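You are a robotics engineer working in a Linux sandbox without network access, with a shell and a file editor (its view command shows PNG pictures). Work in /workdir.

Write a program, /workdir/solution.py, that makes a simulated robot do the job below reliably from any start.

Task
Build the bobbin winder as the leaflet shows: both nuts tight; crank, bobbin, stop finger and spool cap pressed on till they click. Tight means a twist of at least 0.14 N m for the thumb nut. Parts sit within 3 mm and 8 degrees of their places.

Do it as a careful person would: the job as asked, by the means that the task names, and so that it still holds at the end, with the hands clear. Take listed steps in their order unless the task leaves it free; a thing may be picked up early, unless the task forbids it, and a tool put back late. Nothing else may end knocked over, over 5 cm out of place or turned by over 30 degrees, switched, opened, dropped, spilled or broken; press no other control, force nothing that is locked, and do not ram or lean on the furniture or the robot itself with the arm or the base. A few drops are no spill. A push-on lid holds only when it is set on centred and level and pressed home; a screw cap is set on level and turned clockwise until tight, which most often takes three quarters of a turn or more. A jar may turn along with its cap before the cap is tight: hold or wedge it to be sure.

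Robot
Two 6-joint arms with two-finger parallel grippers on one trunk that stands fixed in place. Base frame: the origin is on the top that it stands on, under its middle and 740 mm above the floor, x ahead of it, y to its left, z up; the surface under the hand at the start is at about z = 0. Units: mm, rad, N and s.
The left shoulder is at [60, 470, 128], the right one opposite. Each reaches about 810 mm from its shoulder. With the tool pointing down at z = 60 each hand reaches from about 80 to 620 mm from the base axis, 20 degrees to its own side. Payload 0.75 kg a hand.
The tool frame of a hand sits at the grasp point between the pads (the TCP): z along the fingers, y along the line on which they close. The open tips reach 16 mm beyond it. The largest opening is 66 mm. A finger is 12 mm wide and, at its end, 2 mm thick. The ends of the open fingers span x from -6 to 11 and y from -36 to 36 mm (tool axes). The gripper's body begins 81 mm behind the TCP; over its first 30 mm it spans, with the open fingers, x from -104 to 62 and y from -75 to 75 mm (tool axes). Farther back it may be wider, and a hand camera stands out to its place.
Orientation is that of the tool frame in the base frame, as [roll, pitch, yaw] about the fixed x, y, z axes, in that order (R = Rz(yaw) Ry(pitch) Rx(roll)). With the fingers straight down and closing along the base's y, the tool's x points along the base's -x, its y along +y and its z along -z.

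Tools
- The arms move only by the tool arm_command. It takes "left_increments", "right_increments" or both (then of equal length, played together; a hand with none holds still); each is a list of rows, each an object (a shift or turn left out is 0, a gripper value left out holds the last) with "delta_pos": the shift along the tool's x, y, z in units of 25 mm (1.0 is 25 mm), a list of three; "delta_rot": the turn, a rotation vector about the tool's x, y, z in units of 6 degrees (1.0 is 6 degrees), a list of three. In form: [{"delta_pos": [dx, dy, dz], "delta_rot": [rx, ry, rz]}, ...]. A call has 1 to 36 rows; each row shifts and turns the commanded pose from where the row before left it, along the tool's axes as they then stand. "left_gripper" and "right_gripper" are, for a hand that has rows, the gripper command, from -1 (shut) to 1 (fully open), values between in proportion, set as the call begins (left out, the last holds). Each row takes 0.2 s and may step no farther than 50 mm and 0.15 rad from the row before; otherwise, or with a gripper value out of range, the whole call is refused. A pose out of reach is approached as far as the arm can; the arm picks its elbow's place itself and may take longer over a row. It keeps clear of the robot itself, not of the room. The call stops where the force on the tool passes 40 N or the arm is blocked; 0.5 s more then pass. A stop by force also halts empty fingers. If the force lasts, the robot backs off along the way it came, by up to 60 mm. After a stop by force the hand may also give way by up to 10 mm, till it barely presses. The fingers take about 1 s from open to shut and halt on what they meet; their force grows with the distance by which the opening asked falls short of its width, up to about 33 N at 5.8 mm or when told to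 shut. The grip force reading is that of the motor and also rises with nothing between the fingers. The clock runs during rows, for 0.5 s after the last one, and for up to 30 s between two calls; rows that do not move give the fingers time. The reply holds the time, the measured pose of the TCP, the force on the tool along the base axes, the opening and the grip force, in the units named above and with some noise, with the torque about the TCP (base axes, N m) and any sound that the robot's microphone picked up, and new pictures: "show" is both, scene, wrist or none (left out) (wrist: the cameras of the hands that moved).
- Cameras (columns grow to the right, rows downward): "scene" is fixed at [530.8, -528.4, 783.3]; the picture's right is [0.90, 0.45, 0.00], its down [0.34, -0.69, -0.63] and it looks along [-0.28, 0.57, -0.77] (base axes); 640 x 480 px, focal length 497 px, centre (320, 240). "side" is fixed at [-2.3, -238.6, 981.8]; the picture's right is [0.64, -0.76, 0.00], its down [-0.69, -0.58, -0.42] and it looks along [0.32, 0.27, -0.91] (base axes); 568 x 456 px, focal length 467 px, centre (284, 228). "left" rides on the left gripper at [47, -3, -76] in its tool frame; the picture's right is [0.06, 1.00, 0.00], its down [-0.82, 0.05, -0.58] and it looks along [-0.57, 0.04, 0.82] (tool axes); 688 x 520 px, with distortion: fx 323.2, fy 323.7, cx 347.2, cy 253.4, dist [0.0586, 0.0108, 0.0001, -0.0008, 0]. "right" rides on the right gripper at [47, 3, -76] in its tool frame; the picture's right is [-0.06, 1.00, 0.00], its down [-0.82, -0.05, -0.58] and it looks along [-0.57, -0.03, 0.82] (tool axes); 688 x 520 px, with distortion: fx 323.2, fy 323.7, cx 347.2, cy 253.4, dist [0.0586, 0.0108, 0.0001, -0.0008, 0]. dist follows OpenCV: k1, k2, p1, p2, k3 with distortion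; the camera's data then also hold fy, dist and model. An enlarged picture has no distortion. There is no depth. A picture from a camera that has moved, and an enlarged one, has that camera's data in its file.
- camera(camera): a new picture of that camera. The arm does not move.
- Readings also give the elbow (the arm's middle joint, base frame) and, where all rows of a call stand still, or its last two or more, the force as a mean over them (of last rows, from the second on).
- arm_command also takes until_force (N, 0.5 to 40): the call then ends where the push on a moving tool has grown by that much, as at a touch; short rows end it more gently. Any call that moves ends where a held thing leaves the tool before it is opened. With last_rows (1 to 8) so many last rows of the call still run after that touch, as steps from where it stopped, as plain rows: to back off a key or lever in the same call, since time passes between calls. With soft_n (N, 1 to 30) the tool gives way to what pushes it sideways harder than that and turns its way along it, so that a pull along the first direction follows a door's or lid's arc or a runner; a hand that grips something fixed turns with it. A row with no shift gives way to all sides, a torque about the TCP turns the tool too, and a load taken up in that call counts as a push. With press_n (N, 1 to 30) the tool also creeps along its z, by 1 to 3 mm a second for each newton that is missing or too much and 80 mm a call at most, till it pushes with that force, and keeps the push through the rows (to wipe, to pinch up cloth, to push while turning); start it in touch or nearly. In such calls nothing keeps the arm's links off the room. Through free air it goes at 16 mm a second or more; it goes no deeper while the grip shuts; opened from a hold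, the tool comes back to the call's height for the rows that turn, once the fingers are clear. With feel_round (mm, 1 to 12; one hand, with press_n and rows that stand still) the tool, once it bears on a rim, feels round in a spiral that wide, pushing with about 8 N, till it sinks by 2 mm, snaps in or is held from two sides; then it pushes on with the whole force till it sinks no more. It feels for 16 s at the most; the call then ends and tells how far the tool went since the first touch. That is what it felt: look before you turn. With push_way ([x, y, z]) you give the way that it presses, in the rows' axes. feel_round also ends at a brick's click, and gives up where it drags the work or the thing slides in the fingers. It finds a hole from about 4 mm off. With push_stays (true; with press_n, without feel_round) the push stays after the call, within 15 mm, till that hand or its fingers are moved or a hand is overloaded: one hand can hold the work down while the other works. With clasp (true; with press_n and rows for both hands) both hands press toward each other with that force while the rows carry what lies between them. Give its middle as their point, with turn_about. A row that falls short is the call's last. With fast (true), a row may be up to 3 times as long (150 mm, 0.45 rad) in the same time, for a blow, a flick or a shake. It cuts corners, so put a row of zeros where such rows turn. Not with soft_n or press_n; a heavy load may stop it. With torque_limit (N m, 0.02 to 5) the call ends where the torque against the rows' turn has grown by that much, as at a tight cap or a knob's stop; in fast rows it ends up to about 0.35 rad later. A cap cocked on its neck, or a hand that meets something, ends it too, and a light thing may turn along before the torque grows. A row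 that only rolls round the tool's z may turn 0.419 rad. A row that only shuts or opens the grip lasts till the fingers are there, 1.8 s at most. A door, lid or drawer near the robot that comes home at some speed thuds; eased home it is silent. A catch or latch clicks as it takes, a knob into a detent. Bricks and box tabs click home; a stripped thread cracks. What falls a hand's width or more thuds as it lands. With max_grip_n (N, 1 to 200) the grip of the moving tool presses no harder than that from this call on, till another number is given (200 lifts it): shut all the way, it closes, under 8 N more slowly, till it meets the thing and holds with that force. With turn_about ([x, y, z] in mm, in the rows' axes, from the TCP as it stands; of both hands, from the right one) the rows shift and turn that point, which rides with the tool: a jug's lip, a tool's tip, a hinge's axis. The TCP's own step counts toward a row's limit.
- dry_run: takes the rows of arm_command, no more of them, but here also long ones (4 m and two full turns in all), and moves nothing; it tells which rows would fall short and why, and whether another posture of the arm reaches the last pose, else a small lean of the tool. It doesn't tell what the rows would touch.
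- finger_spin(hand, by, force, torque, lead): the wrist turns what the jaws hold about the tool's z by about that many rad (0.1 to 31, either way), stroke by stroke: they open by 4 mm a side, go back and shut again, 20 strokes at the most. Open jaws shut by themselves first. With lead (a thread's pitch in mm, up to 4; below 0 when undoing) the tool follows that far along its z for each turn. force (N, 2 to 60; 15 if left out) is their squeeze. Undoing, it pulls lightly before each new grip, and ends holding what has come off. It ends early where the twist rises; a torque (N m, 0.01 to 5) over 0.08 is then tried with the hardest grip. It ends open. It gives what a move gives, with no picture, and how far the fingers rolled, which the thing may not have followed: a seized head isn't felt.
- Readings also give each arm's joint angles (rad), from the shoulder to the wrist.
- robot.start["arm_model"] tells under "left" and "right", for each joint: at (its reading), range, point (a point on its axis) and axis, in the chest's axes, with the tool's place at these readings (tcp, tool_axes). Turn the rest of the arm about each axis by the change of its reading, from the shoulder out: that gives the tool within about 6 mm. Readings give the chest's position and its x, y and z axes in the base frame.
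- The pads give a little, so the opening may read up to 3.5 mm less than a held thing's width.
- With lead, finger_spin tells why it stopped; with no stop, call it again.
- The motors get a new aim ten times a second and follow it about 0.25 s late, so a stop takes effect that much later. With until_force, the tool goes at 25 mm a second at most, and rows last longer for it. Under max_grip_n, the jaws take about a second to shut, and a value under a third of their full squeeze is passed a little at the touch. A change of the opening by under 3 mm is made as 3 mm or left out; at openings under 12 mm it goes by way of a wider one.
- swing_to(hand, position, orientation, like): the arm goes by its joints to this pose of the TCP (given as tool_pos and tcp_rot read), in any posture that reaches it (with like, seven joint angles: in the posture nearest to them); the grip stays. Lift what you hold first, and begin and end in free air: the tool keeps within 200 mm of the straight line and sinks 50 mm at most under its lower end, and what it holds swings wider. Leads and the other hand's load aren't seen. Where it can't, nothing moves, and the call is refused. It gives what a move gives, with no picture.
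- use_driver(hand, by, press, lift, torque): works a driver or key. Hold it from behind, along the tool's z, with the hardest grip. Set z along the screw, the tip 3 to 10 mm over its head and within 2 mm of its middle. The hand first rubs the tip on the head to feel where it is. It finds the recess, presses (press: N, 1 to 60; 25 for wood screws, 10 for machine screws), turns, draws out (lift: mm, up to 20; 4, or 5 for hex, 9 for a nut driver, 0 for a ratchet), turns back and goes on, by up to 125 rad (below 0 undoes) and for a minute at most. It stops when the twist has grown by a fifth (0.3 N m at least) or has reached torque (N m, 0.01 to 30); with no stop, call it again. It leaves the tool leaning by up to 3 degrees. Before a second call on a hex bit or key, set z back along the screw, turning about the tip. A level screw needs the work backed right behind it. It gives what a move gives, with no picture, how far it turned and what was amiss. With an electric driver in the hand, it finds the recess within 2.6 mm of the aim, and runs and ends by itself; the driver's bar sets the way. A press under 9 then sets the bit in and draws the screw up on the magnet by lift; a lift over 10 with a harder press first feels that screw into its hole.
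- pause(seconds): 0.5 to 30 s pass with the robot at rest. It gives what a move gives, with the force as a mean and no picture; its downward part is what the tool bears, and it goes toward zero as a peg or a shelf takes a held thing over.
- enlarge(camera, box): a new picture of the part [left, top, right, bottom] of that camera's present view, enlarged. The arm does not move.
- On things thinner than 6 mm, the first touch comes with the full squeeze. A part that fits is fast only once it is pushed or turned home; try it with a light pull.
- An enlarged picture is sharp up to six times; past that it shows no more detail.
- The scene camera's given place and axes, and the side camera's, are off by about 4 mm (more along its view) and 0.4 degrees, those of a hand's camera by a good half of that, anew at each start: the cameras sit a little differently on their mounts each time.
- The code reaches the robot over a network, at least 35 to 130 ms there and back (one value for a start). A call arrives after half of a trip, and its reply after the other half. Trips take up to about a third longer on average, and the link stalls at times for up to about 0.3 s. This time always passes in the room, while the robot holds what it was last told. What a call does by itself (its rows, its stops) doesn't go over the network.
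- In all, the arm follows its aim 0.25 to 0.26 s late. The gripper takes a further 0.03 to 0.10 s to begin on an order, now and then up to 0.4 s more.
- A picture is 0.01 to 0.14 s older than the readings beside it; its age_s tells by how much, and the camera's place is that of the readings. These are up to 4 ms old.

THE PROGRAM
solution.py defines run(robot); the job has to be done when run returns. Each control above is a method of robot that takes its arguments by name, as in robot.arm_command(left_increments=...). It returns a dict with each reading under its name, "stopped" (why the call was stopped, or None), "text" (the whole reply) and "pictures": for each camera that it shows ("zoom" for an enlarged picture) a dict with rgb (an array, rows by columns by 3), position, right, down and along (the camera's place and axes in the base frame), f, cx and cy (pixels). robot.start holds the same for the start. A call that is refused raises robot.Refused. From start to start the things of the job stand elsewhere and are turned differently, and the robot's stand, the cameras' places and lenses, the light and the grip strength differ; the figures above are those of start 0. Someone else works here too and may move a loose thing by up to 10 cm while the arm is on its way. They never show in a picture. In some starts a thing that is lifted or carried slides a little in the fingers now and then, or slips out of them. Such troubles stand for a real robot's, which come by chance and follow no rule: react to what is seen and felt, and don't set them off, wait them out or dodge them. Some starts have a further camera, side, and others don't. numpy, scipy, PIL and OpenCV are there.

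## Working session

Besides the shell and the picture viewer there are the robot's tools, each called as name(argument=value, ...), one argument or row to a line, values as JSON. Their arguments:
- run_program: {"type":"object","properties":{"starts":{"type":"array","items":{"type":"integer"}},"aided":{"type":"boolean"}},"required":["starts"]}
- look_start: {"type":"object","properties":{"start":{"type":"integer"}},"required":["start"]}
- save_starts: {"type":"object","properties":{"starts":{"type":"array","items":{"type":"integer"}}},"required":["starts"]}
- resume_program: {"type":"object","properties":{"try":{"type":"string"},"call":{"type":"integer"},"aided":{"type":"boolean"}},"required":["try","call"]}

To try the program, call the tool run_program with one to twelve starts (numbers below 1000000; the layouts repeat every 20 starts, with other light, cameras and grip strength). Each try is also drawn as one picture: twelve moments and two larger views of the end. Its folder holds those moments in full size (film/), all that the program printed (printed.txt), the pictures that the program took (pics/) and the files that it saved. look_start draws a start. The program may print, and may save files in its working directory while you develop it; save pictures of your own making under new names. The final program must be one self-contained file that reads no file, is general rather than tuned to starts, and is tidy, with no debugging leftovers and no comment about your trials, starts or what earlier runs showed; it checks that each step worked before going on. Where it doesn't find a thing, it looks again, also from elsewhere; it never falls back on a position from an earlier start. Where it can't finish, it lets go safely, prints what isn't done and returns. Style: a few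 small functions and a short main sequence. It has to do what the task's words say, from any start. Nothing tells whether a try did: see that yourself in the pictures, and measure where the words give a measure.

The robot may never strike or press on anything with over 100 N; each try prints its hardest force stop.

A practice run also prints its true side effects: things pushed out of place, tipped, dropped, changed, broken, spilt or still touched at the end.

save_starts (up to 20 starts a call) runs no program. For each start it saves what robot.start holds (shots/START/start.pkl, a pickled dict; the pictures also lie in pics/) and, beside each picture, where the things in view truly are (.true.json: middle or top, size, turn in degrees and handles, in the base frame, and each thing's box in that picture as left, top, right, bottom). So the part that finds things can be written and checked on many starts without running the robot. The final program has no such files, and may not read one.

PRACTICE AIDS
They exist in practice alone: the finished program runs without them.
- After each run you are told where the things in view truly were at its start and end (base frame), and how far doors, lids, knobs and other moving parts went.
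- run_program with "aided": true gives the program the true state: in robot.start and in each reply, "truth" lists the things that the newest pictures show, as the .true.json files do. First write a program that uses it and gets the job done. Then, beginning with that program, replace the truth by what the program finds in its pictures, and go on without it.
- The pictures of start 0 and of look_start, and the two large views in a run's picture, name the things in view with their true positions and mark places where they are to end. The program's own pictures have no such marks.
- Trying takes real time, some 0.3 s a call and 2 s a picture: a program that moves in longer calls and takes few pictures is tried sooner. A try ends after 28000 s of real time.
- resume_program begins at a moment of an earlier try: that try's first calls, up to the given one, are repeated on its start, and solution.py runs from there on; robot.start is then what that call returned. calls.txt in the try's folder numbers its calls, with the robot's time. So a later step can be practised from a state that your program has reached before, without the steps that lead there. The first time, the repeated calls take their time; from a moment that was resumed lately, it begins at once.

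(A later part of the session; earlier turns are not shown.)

View /tmp/m.png

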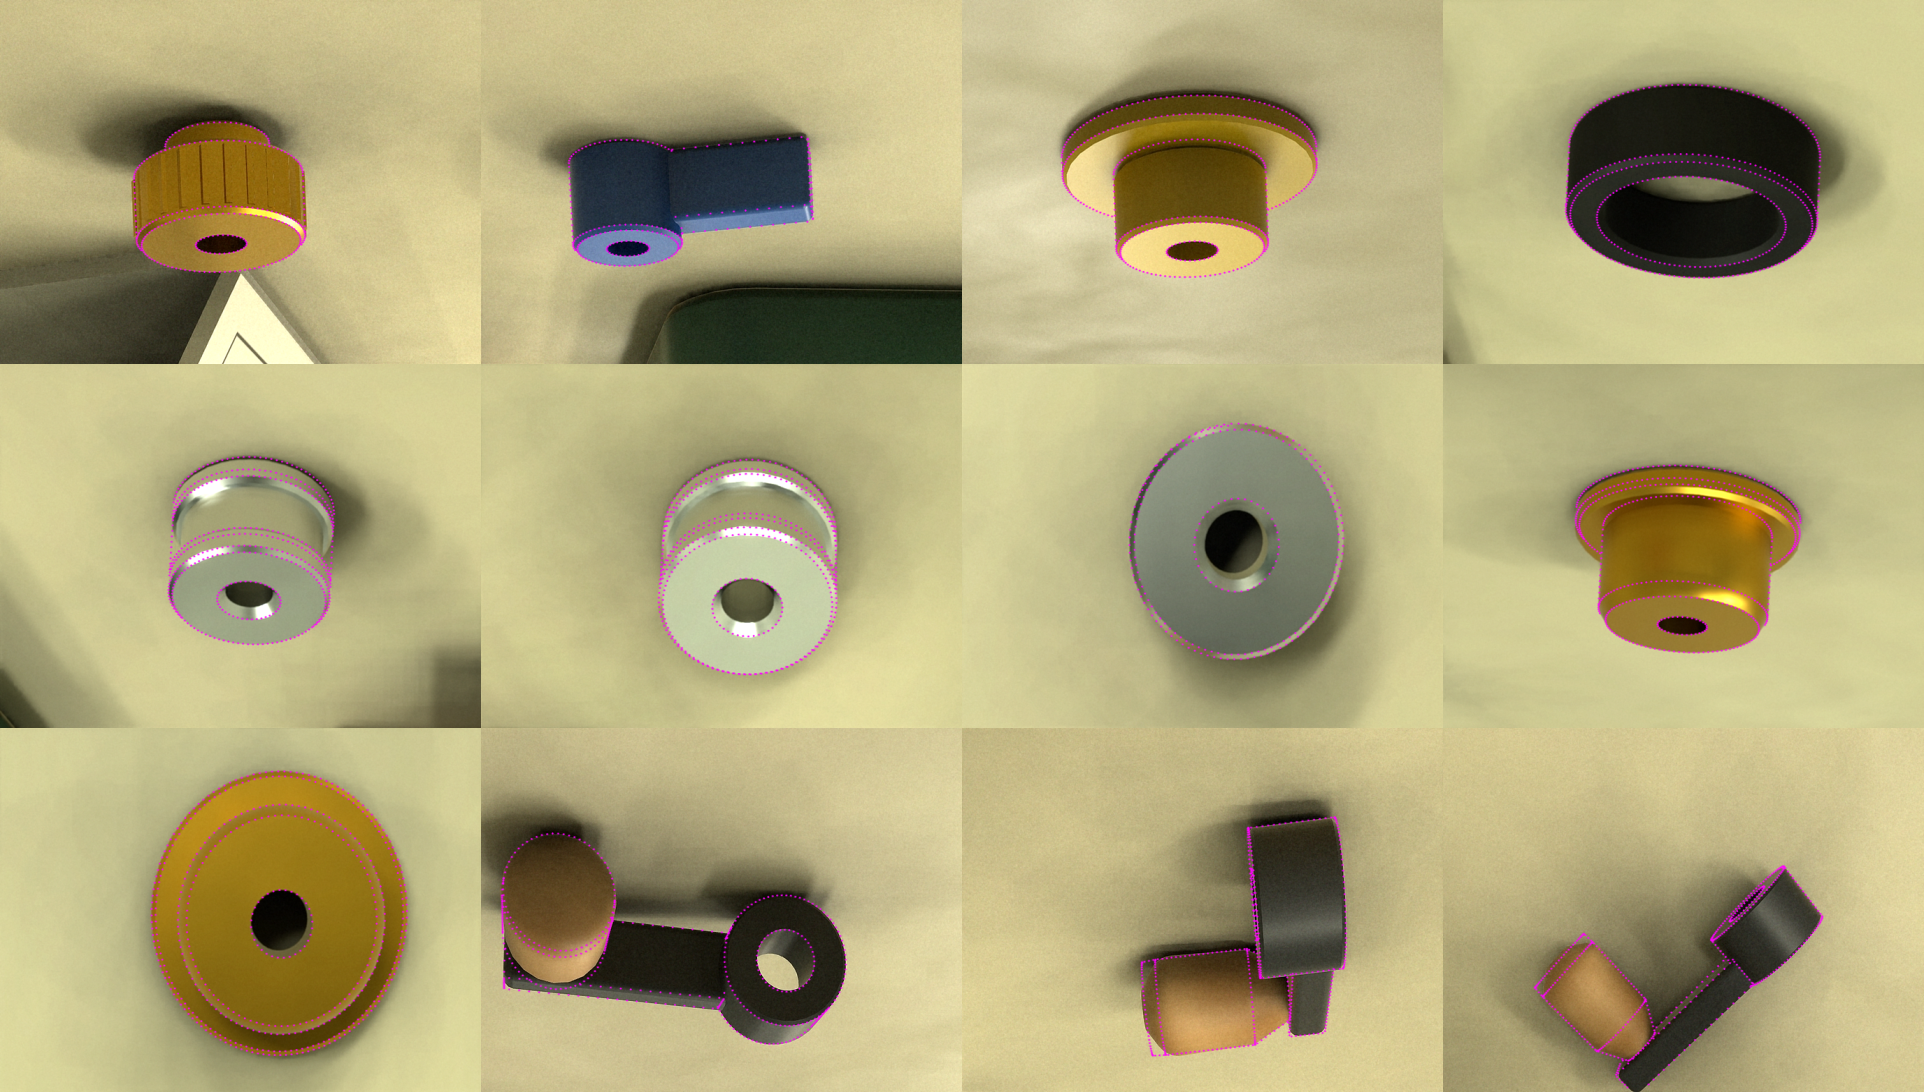

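```bash
cd /workdir && ls src dev && cat src/00_head.py src/10_geom.py src/20_shapes.py src/30_view.py
```

```text
dev:
__pycache__
an1.py
an2.py
an3.py
basefit.py
build.py
calan.py
calan2.py
calan3.py
calan4.py
calan5.py
calan6.py
eng.py
fingfit.py
hooks.py
kin.py
lib.py
m_side.py
mini.py
mont.py
ortho.py
partfit.py
partfit2.py
stitch.py

src:
00_head.py
10_geom.py
20_shapes.py
30_view.py
40_parts.py
50_arm.py
55_bench.py
60_calib.py
"""Builds the bobbin winder in the order of its leaflet."""
from collections import namedtuple

import cv2
import numpy as np
from numpy.linalg import norm
from scipy.ndimage import gaussian_filter1d
from scipy.optimize import least_squares
from scipy.spatial.transform import Rotation

# ------------------------------------------------------------------ poses (4 x 4, mm)

UP = np.array([0.0, 0.0, 1.0])


def pose(at=(0, 0, 0), turn=(0, 0, 0)):
    """Pose from a position and a rotation vector or matrix."""
    T = np.eye(4)
    turn = np.asarray(turn, float)
    T[:3, :3] = turn if turn.ndim == 2 else cv2.Rodrigues(turn)[0]
    T[:3, 3] = at
    return T


def upright(x, y, z=0.0, yaw=0.0):
    return pose((x, y, z), (0, 0, yaw))


def inv(T):
    return pose(-T[:3, :3].T @ T[:3, 3], T[:3, :3].T)


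def apply(T, points):
    return np.asarray(points, float) @ T[:3, :3].T + T[:3, 3]


def rotvec(R):
    return Rotation.from_matrix(R[:3, :3]).as_rotvec()


def nudged(T, step, pivot=None):
    """T shifted by step[:3] and turned by step[3:] about a pivot, in the outer frame."""
    pivot = T[:3, 3] if pivot is None else np.asarray(pivot, float)
    return pose(pivot + step[:3], step[3:]) @ pose(-pivot) @ T


def gap(A, B):
    """The step that nudges pose B onto pose A."""
    return np.r_[A[:3, 3] - B[:3, 3], rotvec(A[:3, :3] @ B[:3, :3].T)]


def yaw_of(T):
    return np.arctan2(T[1, 0], T[0, 0])


def tilt_of(T):
    return np.arccos(np.clip(T[2, 2], -1, 1))


def wrap(angle):
    return (angle + np.pi) % (2 * np.pi) - np.pi


def unit(v):
    return v / np.maximum(norm(v, axis=-1, keepdims=True), 1e-9)
# ------------------------------------------------------------------ shapes

# A solid is a profile of (radius, height) swept round an upright axis, or round a rectangle
# of half sides hx, hy. A shape is a list of solids.
Solid = namedtuple("Solid", "profile x y hx hy", defaults=(0, 0, 0, 0))
CORNERS = [(1, 1), (-1, 1), (-1, -1), (1, -1)]


def block(x, y, hx, hy, foot, top):
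    return Solid([(0, foot), (0, top)], x, y, hx, hy)


def ring(solid, radius, spacing):
    """Points round a solid at a radius of its profile, and their outward normals."""
    points, normals = [], []
    for k, corner in enumerate(CORNERS):
        a, b = (np.multiply(c, (solid.hx, solid.hy)) for c in (corner, CORNERS[(k + 1) % 4]))
        bend, run = int(np.ceil(radius * np.pi / 2 / spacing)), int(norm(b - a) / spacing)
        angles = np.r_[k + (np.arange(bend) + 0.5) / max(bend, 1), np.full(run, k + 1)] * np.pi / 2
        along = np.r_[np.zeros(bend), (np.arange(run) + 0.5) / max(run, 1)]
        normals.append(np.c_[np.cos(angles), np.sin(angles)])
        points.append(a + np.outer(along, b - a) + radius * normals[-1])
    return np.vstack(points) + (solid.x, solid.y), np.vstack(normals)


def rims(solid, eye, spacing, outline_only):
    """The level edges of a solid that face the eye, as rows of point and tangent."""
    profile = np.array(solid.profile, float)
    faces = unit(np.diff(profile, axis=0)[:, ::-1] * (1, -1))
    faces = np.vstack([(0, -1), faces, (0, 1) if faces[-1, 0] else (-1, 0)])
    for (radius, z), below, above in zip(profile, faces, faces[1:]):
        xy, out = ring(solid, radius, spacing)
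        points = np.c_[xy, np.full(len(xy), z)]
        sight = np.c_[((eye[:2] - xy) * out).sum(1), eye[2] - points[:, 2]]
        a, b = sight @ below > 0, sight @ above > 0
        convex = below[0] * above[1] > below[1] * above[0]
        seen = a ^ b if outline_only else a | b if convex else a & b
        yield np.c_[points, -out[:, 1], out[:, 0], np.zeros(len(xy))][seen]


def flanks(solid, eye, spacing):
    """The rising edges of a solid as the eye sees them, as rows of point and tangent."""
    centre = np.array([solid.x, solid.y], float)
    to_eye = eye[:2] - centre
    for (r0, z0), (r1, z1) in zip(solid.profile, solid.profile[1:]):
        if z1 - z0 < 2:
            continue
        lines = []
        if solid.hx == 0:
            grazing = (r0 + (eye[2] - z0) * (r1 - r0) / (z1 - z0)) / max(norm(to_eye), 1e-6)
            if abs(grazing) < 1:
                angles = np.arctan2(to_eye[1], to_eye[0]) + np.arccos(grazing) * np.array([1, -1])
                lines = [(r0 * out, r1 * out) for out in np.c_[np.cos(angles), np.sin(angles)]]
        elif r0 == 0:
            half = np.array([solid.hx, solid.hy])
            lines = [(half * c, half * c) for c in CORNERS if (to_eye * c > half).any()]
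        for foot, top in lines:
            yield segment(np.r_[centre + foot, z0], np.r_[centre + top, z1], spacing)


def segment(a, b, spacing):
    count = max(int(norm(b - a) / spacing), 1)
    points = a + np.outer((np.arange(count) + 0.5) / count, b - a)
    return np.c_[points, np.tile(unit(b - a), (count, 1))]


def covered(shape, eye, points):
    """Which points the shape hides from the eye, all in the shape's frame."""
    sight = unit(eye - points) + 1e-9
    hidden = np.zeros(len(points), bool)
    for solid in shape:
        start = points - (solid.x, solid.y, 0)
        for (r0, z0), (r1, z1) in zip(solid.profile, solid.profile[1:]):
            if z1 - z0 < 1:
                continue
            r = min(r0, r1) - 0.15
            spans = [(np.array([[z0 + 0.1], [z1 - 0.1]]) - start[:, 2]) / sight[:, 2]]
            if solid.hx:
                spans += [(np.array([[-h - r], [h + r]]) - start[:, i]) / sight[:, i]
                          for i, h in enumerate((solid.hx, solid.hy))]
            else:
                a, b = (sight[:, :2] ** 2).sum(1), (start[:, :2] * sight[:, :2]).sum(1)
                root = np.sqrt(np.maximum(b * b - a * ((start[:, :2] ** 2).sum(1) - r * r), 0))
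                spans.append(np.array([-b - root, -b + root]) / a)
            spans = np.sort(spans, axis=1)
            hidden |= spans[:, 1].min(0) > np.maximum(spans[:, 0].max(0), 0.2)
    return hidden


def contour(shape, eye, spacing):
    """The visible edges of a shape. A broad slab gives its outline alone and hides nothing."""
    slabs = [solid for solid in shape if solid.hx > 30 and solid.hy > 30]
    rows = []
    for solid in shape:
        rows += rims(solid, eye, spacing * (1 + (solid in slabs)), solid in slabs)
        rows += flanks(solid, eye, spacing)
    rows = np.vstack(rows)
    return rows[~covered([s for s in shape if s not in slabs], eye, rows[:, :3])]


def moved(T, rows):
    return np.c_[apply(T, rows[:, :3]), rows[:, 3:] @ T[:3, :3].T]

# ------------------------------------------------------------------ pictures


class View:
    """A picture with its camera. Its pose T may be replaced by a better estimate."""

    def __init__(self, picture):
        rgb = picture["rgb"].astype(np.float32)
        self.rgb = rgb * np.float32(150 / max(np.percentile(rgb[::4, ::4], 90), 1))
        axes = np.stack([picture[k] for k in ("right", "down", "along")], 1)
        self.T = pose(picture["position"], Rotation.from_matrix(axes).as_matrix())
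        self.f = np.array([picture["f"], picture.get("fy", picture["f"])])
        self.centre = np.array([picture["cx"], picture["cy"]]) - 0.5
        self.dist = np.array(picture.get("dist", np.zeros(5)), float)
        self.size = np.array(rgb.shape[1::-1])
        self.blind = np.zeros(rgb.shape[:2], bool)

    @property
    def eye(self):
        return self.T[:3, 3]

    def pixels(self, points):
        local = apply(inv(self.T), points)
        u = np.clip(local[..., :2] / np.maximum(local[..., 2:], 1e-3), -3, 3)
        r2 = (u * u).sum(-1, keepdims=True)
        k1, k2, p1, p2 = self.dist[:4]
        skew = r2 * (p2, p1) + 2 * u * (u @ (p2, p1))[..., None]
        return self.centre + self.f * (u * (1 + k1 * r2 + k2 * r2 * r2) + skew)

    def rays(self, pixels):
        u = (np.asarray(pixels, float).reshape(-1, 1, 2) - self.centre) / self.f
        u = cv2.undistortPoints(u, np.eye(3), self.dist).reshape(-1, 2)
        return np.c_[u, np.ones(len(u))] @ self.T[:3, :3].T

    def on_level(self, pixels, z):
        rays = self.rays(pixels)
        return self.eye + rays * (z - self.eye[2]) / np.minimum(rays[:, 2:], -1e-3)

    def sees(self, points, margin=3):
        pixels = self.pixels(points)
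        inside = ((pixels > margin) & (pixels < self.size - 1 - margin)).all(-1)
        col, row = np.moveaxis(np.clip(pixels, 0, self.size - 1).round().astype(int), -1, 0)
        return inside & ~self.blind[row, col]

    def sample(self, image, pixels):
        pixels = np.asarray(pixels, np.float32)
        return cv2.remap(image, pixels[..., 0], pixels[..., 1], cv2.INTER_LINEAR,
                         borderMode=cv2.BORDER_REPLICATE)

    def edges(self, shape, T, spacing, others=()):
        """The edges of a shape at pose T that this picture shows, past the other shapes."""
        rows = moved(T, contour(shape, apply(inv(T), self.eye), spacing))
        rows = rows[self.sees(rows[:, :3])]
        for other, at in others:
            rows = rows[~covered(other, apply(inv(at), self.eye), apply(inv(at), rows[:, :3]))]
        return rows

    def across(self, rows):
        """The pixels of edge points, and the edge's normal at each."""
        pixels = self.pixels(rows[:, :3])
        along = unit(self.pixels(rows[:, :3] + 0.1 * rows[:, 3:]) - pixels)
        return pixels, along[:, ::-1] * (1, -1)

    def steps(self, pixels, normals, reach, blur):
        """Colour steps along each normal: their distances in pixels and their weights."""
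        offsets = np.arange(-reach - 3 * blur, reach + 3 * blur, 0.5 * blur)
        lines = pixels[:, None] + offsets[:, None] * normals[:, None]
        aside = blur * normals[:, None, ::-1] * (1, -1)
        colours = sum(self.sample(self.rgb, lines + k * aside) for k in (-1, 0, 1)) / 3
        slope = 2 * norm(gaussian_filter1d(colours, 1.6, axis=1, order=1), axis=2)
        a, b, c = slope[:, :-2], slope[:, 1:-1], slope[:, 2:]
        peak = (b > a) & (b >= c) & (b > 2)
        exact = offsets[1:-1] + peak * 0.25 * blur * (a - c) / np.minimum(a - 2 * b + c, -1e-6)
        return exact, peak * b * b / (b * b + 36) * np.sqrt(b / (slope.max(1)[:, None] + 1e-6))


Fit = namedtuple("Fit", "T share count spread")


def leeway(shift, turn=0.0):
    """The steps that a fit may take, in mm and degrees along and about the axes."""
    return np.diag(np.r_[np.broadcast_to(shift, 3), np.radians(np.broadcast_to(turn, 3))])


def fit_edges(views, edges, T, free, scales=(2, 1, 0.5, 0.25), pivot=None):
    """Moves pose T till edges(view, T) lie on colour steps. The columns of free are the likely
    steps about the pivot, and scales the search widths in mm. Gives the pose, the share and
    count of edge points that found a step, and the covariance of the step."""
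    pivot = T[:3, 3] if pivot is None else pivot
    start, total, found = T, np.zeros(free.shape[1]), np.zeros(0)
    weight = np.eye(len(total))
    for scale in scales:
        terms = []
        for view in views:
            rows = edges(view, T)
            if len(rows) < 4:
                continue
            pixels, normals = view.across(rows)
            pull = np.stack([((view.pixels(rows[:, :3] + 0.01 * e) - pixels) * normals).sum(1)
                             for e in np.eye(3)], 1) / 0.01
            slope = np.c_[pull, np.cross(rows[:, :3] - pivot, pull)] @ free
            width = max(scale * np.median(norm(pull, axis=1)), 0.7)
            offsets, strength = view.steps(pixels, normals, 3 * width, max(1, width / 4))
            terms.append((slope / width, offsets / width, strength))
        if not terms:
            break
        step = np.zeros(len(total))
        for _ in range(8):
            weight, drive, found = np.eye(len(total)), -total, []
            for slope, offsets, strength in terms:
                match = strength * np.exp(-0.5 * (offsets - (slope @ step)[:, None]) ** 2)
                match /= match.sum(1, keepdims=True) + 0.1
                found.append(match.sum(1))
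                weight = weight + slope.T @ (slope * found[-1][:, None])
                drive = drive + slope.T @ (match * offsets).sum(1)
            step = np.linalg.solve(weight, drive)
        total, found = total + step, np.concatenate(found)
        T = nudged(start, free @ total, pivot)
    share = found.mean() if len(found) else 0.0
    return Fit(T, share, found.sum(), free @ np.linalg.solve(weight, free.T))
```

```bash
cd /workdir && cat src/40_parts.py src/50_arm.py src/55_bench.py
```

```text
# ------------------------------------------------------------------ the kit, in the base's frame

ROW = -14.0
STUDS = (-90.0, 52.0)
WHEEL_Y, IDLER_Y, SPINDLE_Y = -45.0, -1.5, 23.9
POST, SOCKET, BOSS = (22.0, 23.9), (32.0, 62.1), (18.0, 95.1)


def peg(y, collar, collar_top, radius, top):
    return Solid([(collar, 16), (collar, collar_top), (radius, collar_top), (radius, top - 1.5),
                  (radius - 1, top)], ROW, y)


BASE = [Solid([(12.3, 0), (14.3, 2), (14.3, 13.9), (12.2, 16)], 0, 0, 37.6, 110.6),
        *(peg(y, 7, 34.4, 3, 53) for y in STUDS),
        peg(WHEEL_Y, 5.7, 18, 3, 34), peg(IDLER_Y, 5.7, 18, 3, 43), peg(SPINDLE_Y, 4.7, 18, 2, 32),
        Solid([(5, 16), (5, 50), (2.5, 50), (2.5, 57), (1.5, 58)], *POST),
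        block(*SOCKET, 7.3, 7.3, 16, 30), block(*SOCKET, 3.45, 3.45, 29.99, 30),
        Solid([(11, 16), (11, 29.5), (3.25, 29.5)], *BOSS)]

# ------------------------------------------------------------------ the arms

JOINTS = [0, 1, 3, 4, 5, 6]
DOWN = np.diag([-1.0, 1.0, -1.0])
TIP = np.array([2.7, 0.0, 16.2])
# A finger's corners with the hand shut: near and far at the tip, far and near at the root, and
# outside at the tip.
FINGER = np.array([(7.4, 0, 16.3), (-2, -0.1, 16.1), (-18.3, 4.6, -29), (15.6, 19.1, -21.9),
                   (7.9, 3.1, 15.1)])


class Trouble(Exception):
    """A step did not work."""


def hand_at(tip, yaw, lean=0.0, roll=0.0):
    """The hand's pose with its fingertips at a point. At yaw 0 its camera looks along x; a
    positive lean points the fingers back, a positive roll to the left."""
    turn = Rotation.from_euler("ZXY", (yaw, roll, lean)).as_matrix()
    return pose(tip, turn @ DOWN) @ pose(-TIP)


def fingers(width):
    return [(FINGER + (0, width / 2, 0)) * (1, side, 1) for side in (1, -1)]


class Arm:
    """One arm. q holds its true joint angles, aim the angles that the robot was last told."""

    def __init__(self, robot, side):
        start, model = robot.start, robot.start["arm_model"][side]
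        chest = pose(start["chest position"], np.transpose(start["chest axes"]))
        self.robot, self.side, self.sign = robot, side, 1 if side == "left" else -1
        self.zero, self.limits = np.array(model["at"])[JOINTS], np.array(model["range"])[JOINTS]
        self.points = apply(chest, model["point"])[JOINTS]
        self.axes = unit(np.array(model["axis"])[JOINTS] @ chest[:3, :3].T)
        tool_axes = Rotation.from_matrix(np.transpose(model["tool_axes"])).as_matrix()
        self.tool = chest @ pose(model["tcp"], tool_axes)
        self.shoulder = self.points[1]
        self.offsets, self.trim, self.read = np.zeros(6), np.zeros((2, 6)), self.zero
        self.note(start)
        self.aim = self.read
        self.mount = self.find_mount(View(start["pictures"][side]))

    def chain(self, q):
        """The hand's pose at these angles, and its step for each joint's turn."""
        T, points, axes = np.eye(4), [], []
        for point, axis, angle in zip(self.points, self.axes, q - self.zero):
            points.append(apply(T, point))
            axes.append(T[:3, :3] @ axis)
            turn = cv2.Rodrigues(axis * angle)[0]
            T = T @ pose(point - turn @ point, turn)
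        T = T @ self.tool
        return T, np.c_[np.cross(axes, T[:3, 3] - points), axes].T

    def solve(self, T, q):
        """The angles near q that bring the hand to T, or as near as they can."""
        lever = np.array([1, 1, 1, 200, 200, 200])
        for _ in range(25):
            now, slope = self.chain(q)
            miss, slope = gap(T, now) * lever, slope * lever[:, None]
            if np.abs(miss).max() < 0.01:
                break
            step = np.linalg.solve(slope.T @ slope + 4 * np.eye(6), slope.T @ miss)
            q = q + step * min(1, 0.4 / np.abs(step).max())
        return q

    def posture(self, T):
        """The elbow-up angles for a pose, or None where it is out of easy reach."""
        was, out = self.tool[:2, 3] - self.shoulder[:2], apply(T, (0, 0, -200))[:2] - self.shoulder[:2]
        swing = wrap(np.arctan2(out[1], out[0]) - np.arctan2(was[1], was[0])) * self.axes[0, 2]
        q = np.array([wrap(self.zero[0] + swing), 0.2, 1.3, 0, 1.6, 0])
        q[5] = wrap(yaw_of(T) - yaw_of(self.chain(q)[0])) * self.axes[5, 2]
        q = self.solve(T, q)
        q[5] = wrap(q[5])
        free = np.minimum(q - self.limits[:, 0], self.limits[:, 1] - q).min() > 0.1
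        easy = q[1] > -0.6 and q[2] > 0.3 and q[4] > 0.3 and abs(q[3]) < 1.5
        return q if free and easy and norm(gap(T, self.chain(q)[0])) < 0.1 else None

    @property
    def q(self):
        return self.read + self.offsets

    @property
    def hand(self):
        return self.chain(self.q)[0]

    def note(self, reply):
        """Takes in the readings of a reply."""
        self.reply, self.width = reply, reply[f"{self.side}_width"]
        turn = Rotation.from_euler("xyz", reply[f"{self.side}_tcp_rot"]).as_matrix()
        self.read = self.solve(pose(reply[f"{self.side}_tool_pos"], turn),
                               np.array(reply[f"{self.side}_joint angles"])[JOINTS])
        if reply.get("stopped"):
            self.aim = self.read

    def sync(self):
        """Tells the robot afresh, in free air, where the hand is to be."""
        aim = self.read - self.lag(self.q, 0)
        T = self.chain(aim)[0]
        self.note(self.robot.swing_to(
            hand=self.side, position=T[:3, 3].tolist(), like=np.insert(aim, 2, 0).tolist(),
            orientation=Rotation.from_matrix(T[:3, :3]).as_euler("xyz").tolist()))
        self.aim = aim

    def lag(self, q, way):
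        """How far friction and weight keep each joint from its aim as it moves up or down."""
        reach = norm(apply(self.chain(q)[0], (0, 0, -100))[:2] - self.shoulder[:2])
        rising, falling = self.trim + 1e-3 * np.array([[-3, 2, -2, -3.5, -3, -3.5],
                                                       [3, 0.08 * reach, 12, 3.5, 4, 3.5]])
        return (rising + falling) / 2 + way * (rising - falling) / 2

    def follow(self, path, free=True, **options):
        """Drives the joints along a path, each led by its lag. Free moves teach the lag."""
        aims, last, way = [], self.q, np.zeros(6)
        for q in path:
            moving = np.abs(q - last) > 5e-4
            way, last = np.where(moving, np.sign(q - last), way), np.where(moving, q, last)
            if not aims:
                aims.append(self.read - self.lag(self.q, way))
            aims.append(q - self.offsets - self.lag(q, way))
        self.send(aims, **options)
        if free and not self.reply["stopped"]:
            miss = np.clip(self.q - path[-1], -0.015, 0.015) * np.abs(way)
            self.trim += miss * (0.4 + 0.2 * np.array([way, -way]))

    def send(self, aims, **options):
        """Sends the aims as rows, in as many calls as they need."""
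        rows, last = [], self.chain(self.aim)[0]
        for T in (self.chain(aim)[0] for aim in aims):
            step = gap(T, last)
            count = int(max(norm(step[:3]) / 48, norm(step[3:]) / 0.145)) + 1
            for _ in range(count):
                local = step.reshape(2, 3) @ last[:3, :3] / count
                rows.append({"delta_pos": (local[0] / 25).tolist(),
                             "delta_rot": (local[1] / np.radians(6)).tolist()})
                last = nudged(last, step / count)
        self.aim = aims[-1]
        for first in range(0, len(rows), 36):
            self.note(self.robot.arm_command(
                **{f"{self.side}_increments": rows[first:first + 36]}, **options))
            if self.reply["stopped"]:
                break

    def line(self, q, T, pace=30):
        """Angles that take the hand from q straight to T."""
        start, end = self.chain(q)[0], self.posture(T)
        if end is None:
            raise Trouble("out of reach")
        count = int(max(norm(T[:3, 3] - start[:3, 3]) / pace, np.abs(end - q).max() / 0.12)) + 1
        path = [q]
        for share in np.arange(1, count + 1) / count:
            turn = self.chain(q + share * (end - q))[0][:3, :3]
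            path.append(self.solve(pose(start[:3, 3] + share * (T - start)[:3, 3], turn), path[-1]))
        return path[1:]

    def go(self, *poses, pace=30, **options):
        path = [self.q]
        for T in poses:
            path += self.line(path[-1], T, pace)
        self.follow(path[1:], **options)

    def grip(self, width, force=200):
        self.send([self.read - self.lag(self.q, 0)])
        self.send([self.aim], max_grip_n=force, **{f"{self.side}_gripper": width / 33 - 1})

    def find_mount(self, view):
        """The camera's true pose in the hand, from where it sees the fingers."""
        view.T = inv(self.hand) @ view.T
        rows = np.vstack([segment(corners[a], corners[b], 1.5)[1:-1]
                          for corners in fingers(self.width) for a, b in ((0, 1), (1, 2), (4, 3))])
        fit = fit_edges([view], lambda _, T: moved(T, rows), np.eye(4), leeway(4, 0.2),
                        (4, 3, 2, 1, 0.5, 0.3), view.eye)
        return inv(fit.T) @ view.T

    def view(self, picture):
        """A picture of this hand's camera, blind where the fingers are."""
        view, blind = View(picture), np.zeros(picture["rgb"].shape[:2], np.uint8)
        view.T = self.mount
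        for (near, far, far_root, root, outer), side in zip(fingers(self.width), (60, -60)):
            corners = [far, near, outer, root, root + (1, side, 0), far_root + (0, side, -25),
                       1.45 * far_root - 0.45 * far]
            rim = np.linspace(corners, np.roll(corners, -1, 0), 6, axis=1).reshape(-1, 3)
            cv2.fillPoly(blind, [view.pixels(rim).round().astype(np.int32)], 1)
        view.blind = cv2.dilate(blind, np.ones((int(view.f[0] / 130) * 2 + 3,) * 2)) > 0
        view.T = self.hand @ self.mount
        return view

    def look(self):
        self.send([self.read - self.lag(self.q, 0)], show="wrist")
        return self.view(self.reply["pictures"][self.side])

    def zoom(self, view, points):
        """An enlarged picture of the part of a wide view that holds these points."""
        pixels = np.clip(view.pixels(points), 0, view.size)
        low, high = pixels.min(0), pixels.max(0)
        size = view.size * np.clip(((high - low + 24) / view.size).max(), 1 / 6, 0.9)
        corner = np.clip((low + high - size) / 2, 0, view.size - size)
        box = np.r_[corner, corner + size].astype(int).tolist()
        return self.view(self.robot.enlarge(camera=self.side, box=box)["pictures"]["zoom"])

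    def viewpoint(self, target, distance, *turn):
        """The pose from which the camera has a point in the clear upper part of its picture."""
        T = hand_at((0, 0, 0), *turn)
        return pose(target - apply(T @ self.mount, distance * unit(np.array([0, -0.45, 1])))) @ T

# ------------------------------------------------------------------ keeping clear of things

FIXTURES = [Solid([(49, 0), (49, 48), (36, 48), (36, 110)]), block(-120, 0, 120, 22, 0, 500),
            *(Solid([(108, 0), (108, 22), (72, 22), (72, 90), (45, 90), (45, 500)], 60, y)
              for y in (470, -470))]
LEAFLET = [block(330 + z * 0.38, 0, 72, 220, 0, z + 20) for z in range(0, 280, 20)]
CELL, GRID_FROM, GRID_SIZE = 2, np.array([-300, -800]), (600, 800)


def cloud(shape, spacing=8):
    """Points on the level edges of a shape."""
    rings = [(ring(solid, max(r, 0.1), spacing)[0], z) for solid in shape for r, z in solid.profile]
    return np.vstack([np.c_[xy, np.full(len(xy), z)] for xy, z in rings])


def hand_cloud(width):
    """Points on the fingers and on the underside of the gripper's body."""
    z = np.r_[16:-22:-3, -22:-81:-8]
    far, near, inner, outer = (np.interp(-z, (-16, 22, 48), ends) for ends in
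                               ((-2, -16, -30), (8, 16, 33), (0, 4, 5), (3, 19, 26)))
    finger = np.vstack([np.c_[x, y + width / 2, z] for x in np.linspace(far, near, 4) for y in (inner, outer)])
    body = [(x, y, -81) for x in range(-104, 63, 8) for y in range(-72, 73, 8)]
    camera = [(x, y, -68) for x in range(36, 77, 8) for y in range(-24, 25, 8)]
    return np.vstack([finger, finger * (1, -1, 1), body, camera])


class Relief:
    """How high things stand on the table, each widened by a margin."""

    def __init__(self, things, margin):
        patches = []
        for shape, T in things:
            for solid in shape:
                for span in zip(solid.profile, solid.profile[1:]):
                    points = apply(T, cloud([solid._replace(profile=span)], 4 + 30 * (solid.hx > 30)))
                    cells = ((points[:, 1::-1] - GRID_FROM[::-1]) / CELL).round().astype(np.int32)
                    patches.append((points[:, 2].max(), cv2.convexHull(cells)))
        grid = np.zeros(GRID_SIZE, np.float32)
        for top, hull in sorted(patches, key=lambda patch: patch[0]):
            cv2.fillConvexPoly(grid, hull, float(top))
        size = 2 * int(margin / CELL) + 1
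        self.grid = cv2.dilate(grid, cv2.getStructuringElement(cv2.MORPH_ELLIPSE, (size, size)))

    def depth(self, points):
        """How far the points would have to rise to be clear."""
        cells = np.clip(((points[:, :2] - GRID_FROM) / CELL).round(), 0, np.subtract(GRID_SIZE, 1))
        return (self.grid[tuple(cells.astype(int).T)] - points[:, 2]).max()


def within_reach(arm, T):
    """T, shifted toward or away from the shoulder where the arm could not get there."""
    wrist = apply(T, (0, 0, -200)) - arm.shoulder
    out = norm(wrist[:2])
    limits = min(0.95 * wrist[2], 260), np.sqrt(max(598 ** 2 - wrist[2] ** 2, 0))
    return pose(np.r_[wrist[:2] * (np.clip(out, *limits) / out - 1), 0]) @ T


def route(arm, stops, relief, points, headroom):
    """Poses along straight lines through the stops, raised over what stands in the way."""
    path = [arm.q]
    for T in stops:
        path += arm.line(path[-1], T, 12)
    poses = [arm.chain(q)[0] for q in path]
    level = np.array([T[2, 3] for T in poses])
    need = level + [max(relief.depth(apply(T, points)) + headroom, 0) for T in poses]
    need = np.where(need > level, need, 0)
    need = np.maximum(level, np.maximum(need, np.maximum(np.r_[need[1:], 0], np.r_[0, need[:-1]])))
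    need = np.minimum(np.maximum.accumulate(need), np.maximum.accumulate(need[::-1])[::-1])
    return path, [pose((0, 0, rise)) @ T for T, rise in zip(poses, need - level)], need.max()


def travel(arm, T, things, load=np.zeros((0, 3)), **options):
    """Takes the hand to T, over or round the things. load holds points in the hand's frame."""
    relief, points = Relief(things, 12), np.vstack([hand_cloud(arm.width), load])
    middle = hand_at((250, 230 * arm.sign, 60), 0)
    ways = [route(arm, [T], relief, points, 14)]
    if ways[0][2] > max(T[2, 3], arm.hand[2, 3], 190) + 10:
        for turn in (arm.hand, T):
            via = pose(middle[:3, 3], turn[:3, :3])
            if arm.posture(via) is not None:
                ways.append(route(arm, [via, T], relief, points, 14))
    seeds, poses, top = min(ways, key=lambda way: way[2])
    if top > 380:
        raise Trouble("no way there")
    poses = [arm.hand] + [within_reach(arm, raised) for raised in poses] + [T]
    seeds = [seeds[0]] + seeds + [seeds[-1]]
    steps = [gap(b, a) for a, b in zip(poses, poses[1:])]
    clock = np.r_[0, np.cumsum([max(norm(s[:3]) / 25, norm(s[3:]) / 0.12, 1e-6) for s in steps])]
    path = []
    for tick in np.linspace(0, clock[-1], int(clock[-1]) + 2)[1:]:
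        k = min(np.searchsorted(clock, tick), len(steps)) - 1
        share = (tick - clock[k]) / (clock[k + 1] - clock[k])
        path.append(arm.solve(nudged(poses[k], share * steps[k]), seeds[k]))
    arm.follow(path, **options)
```

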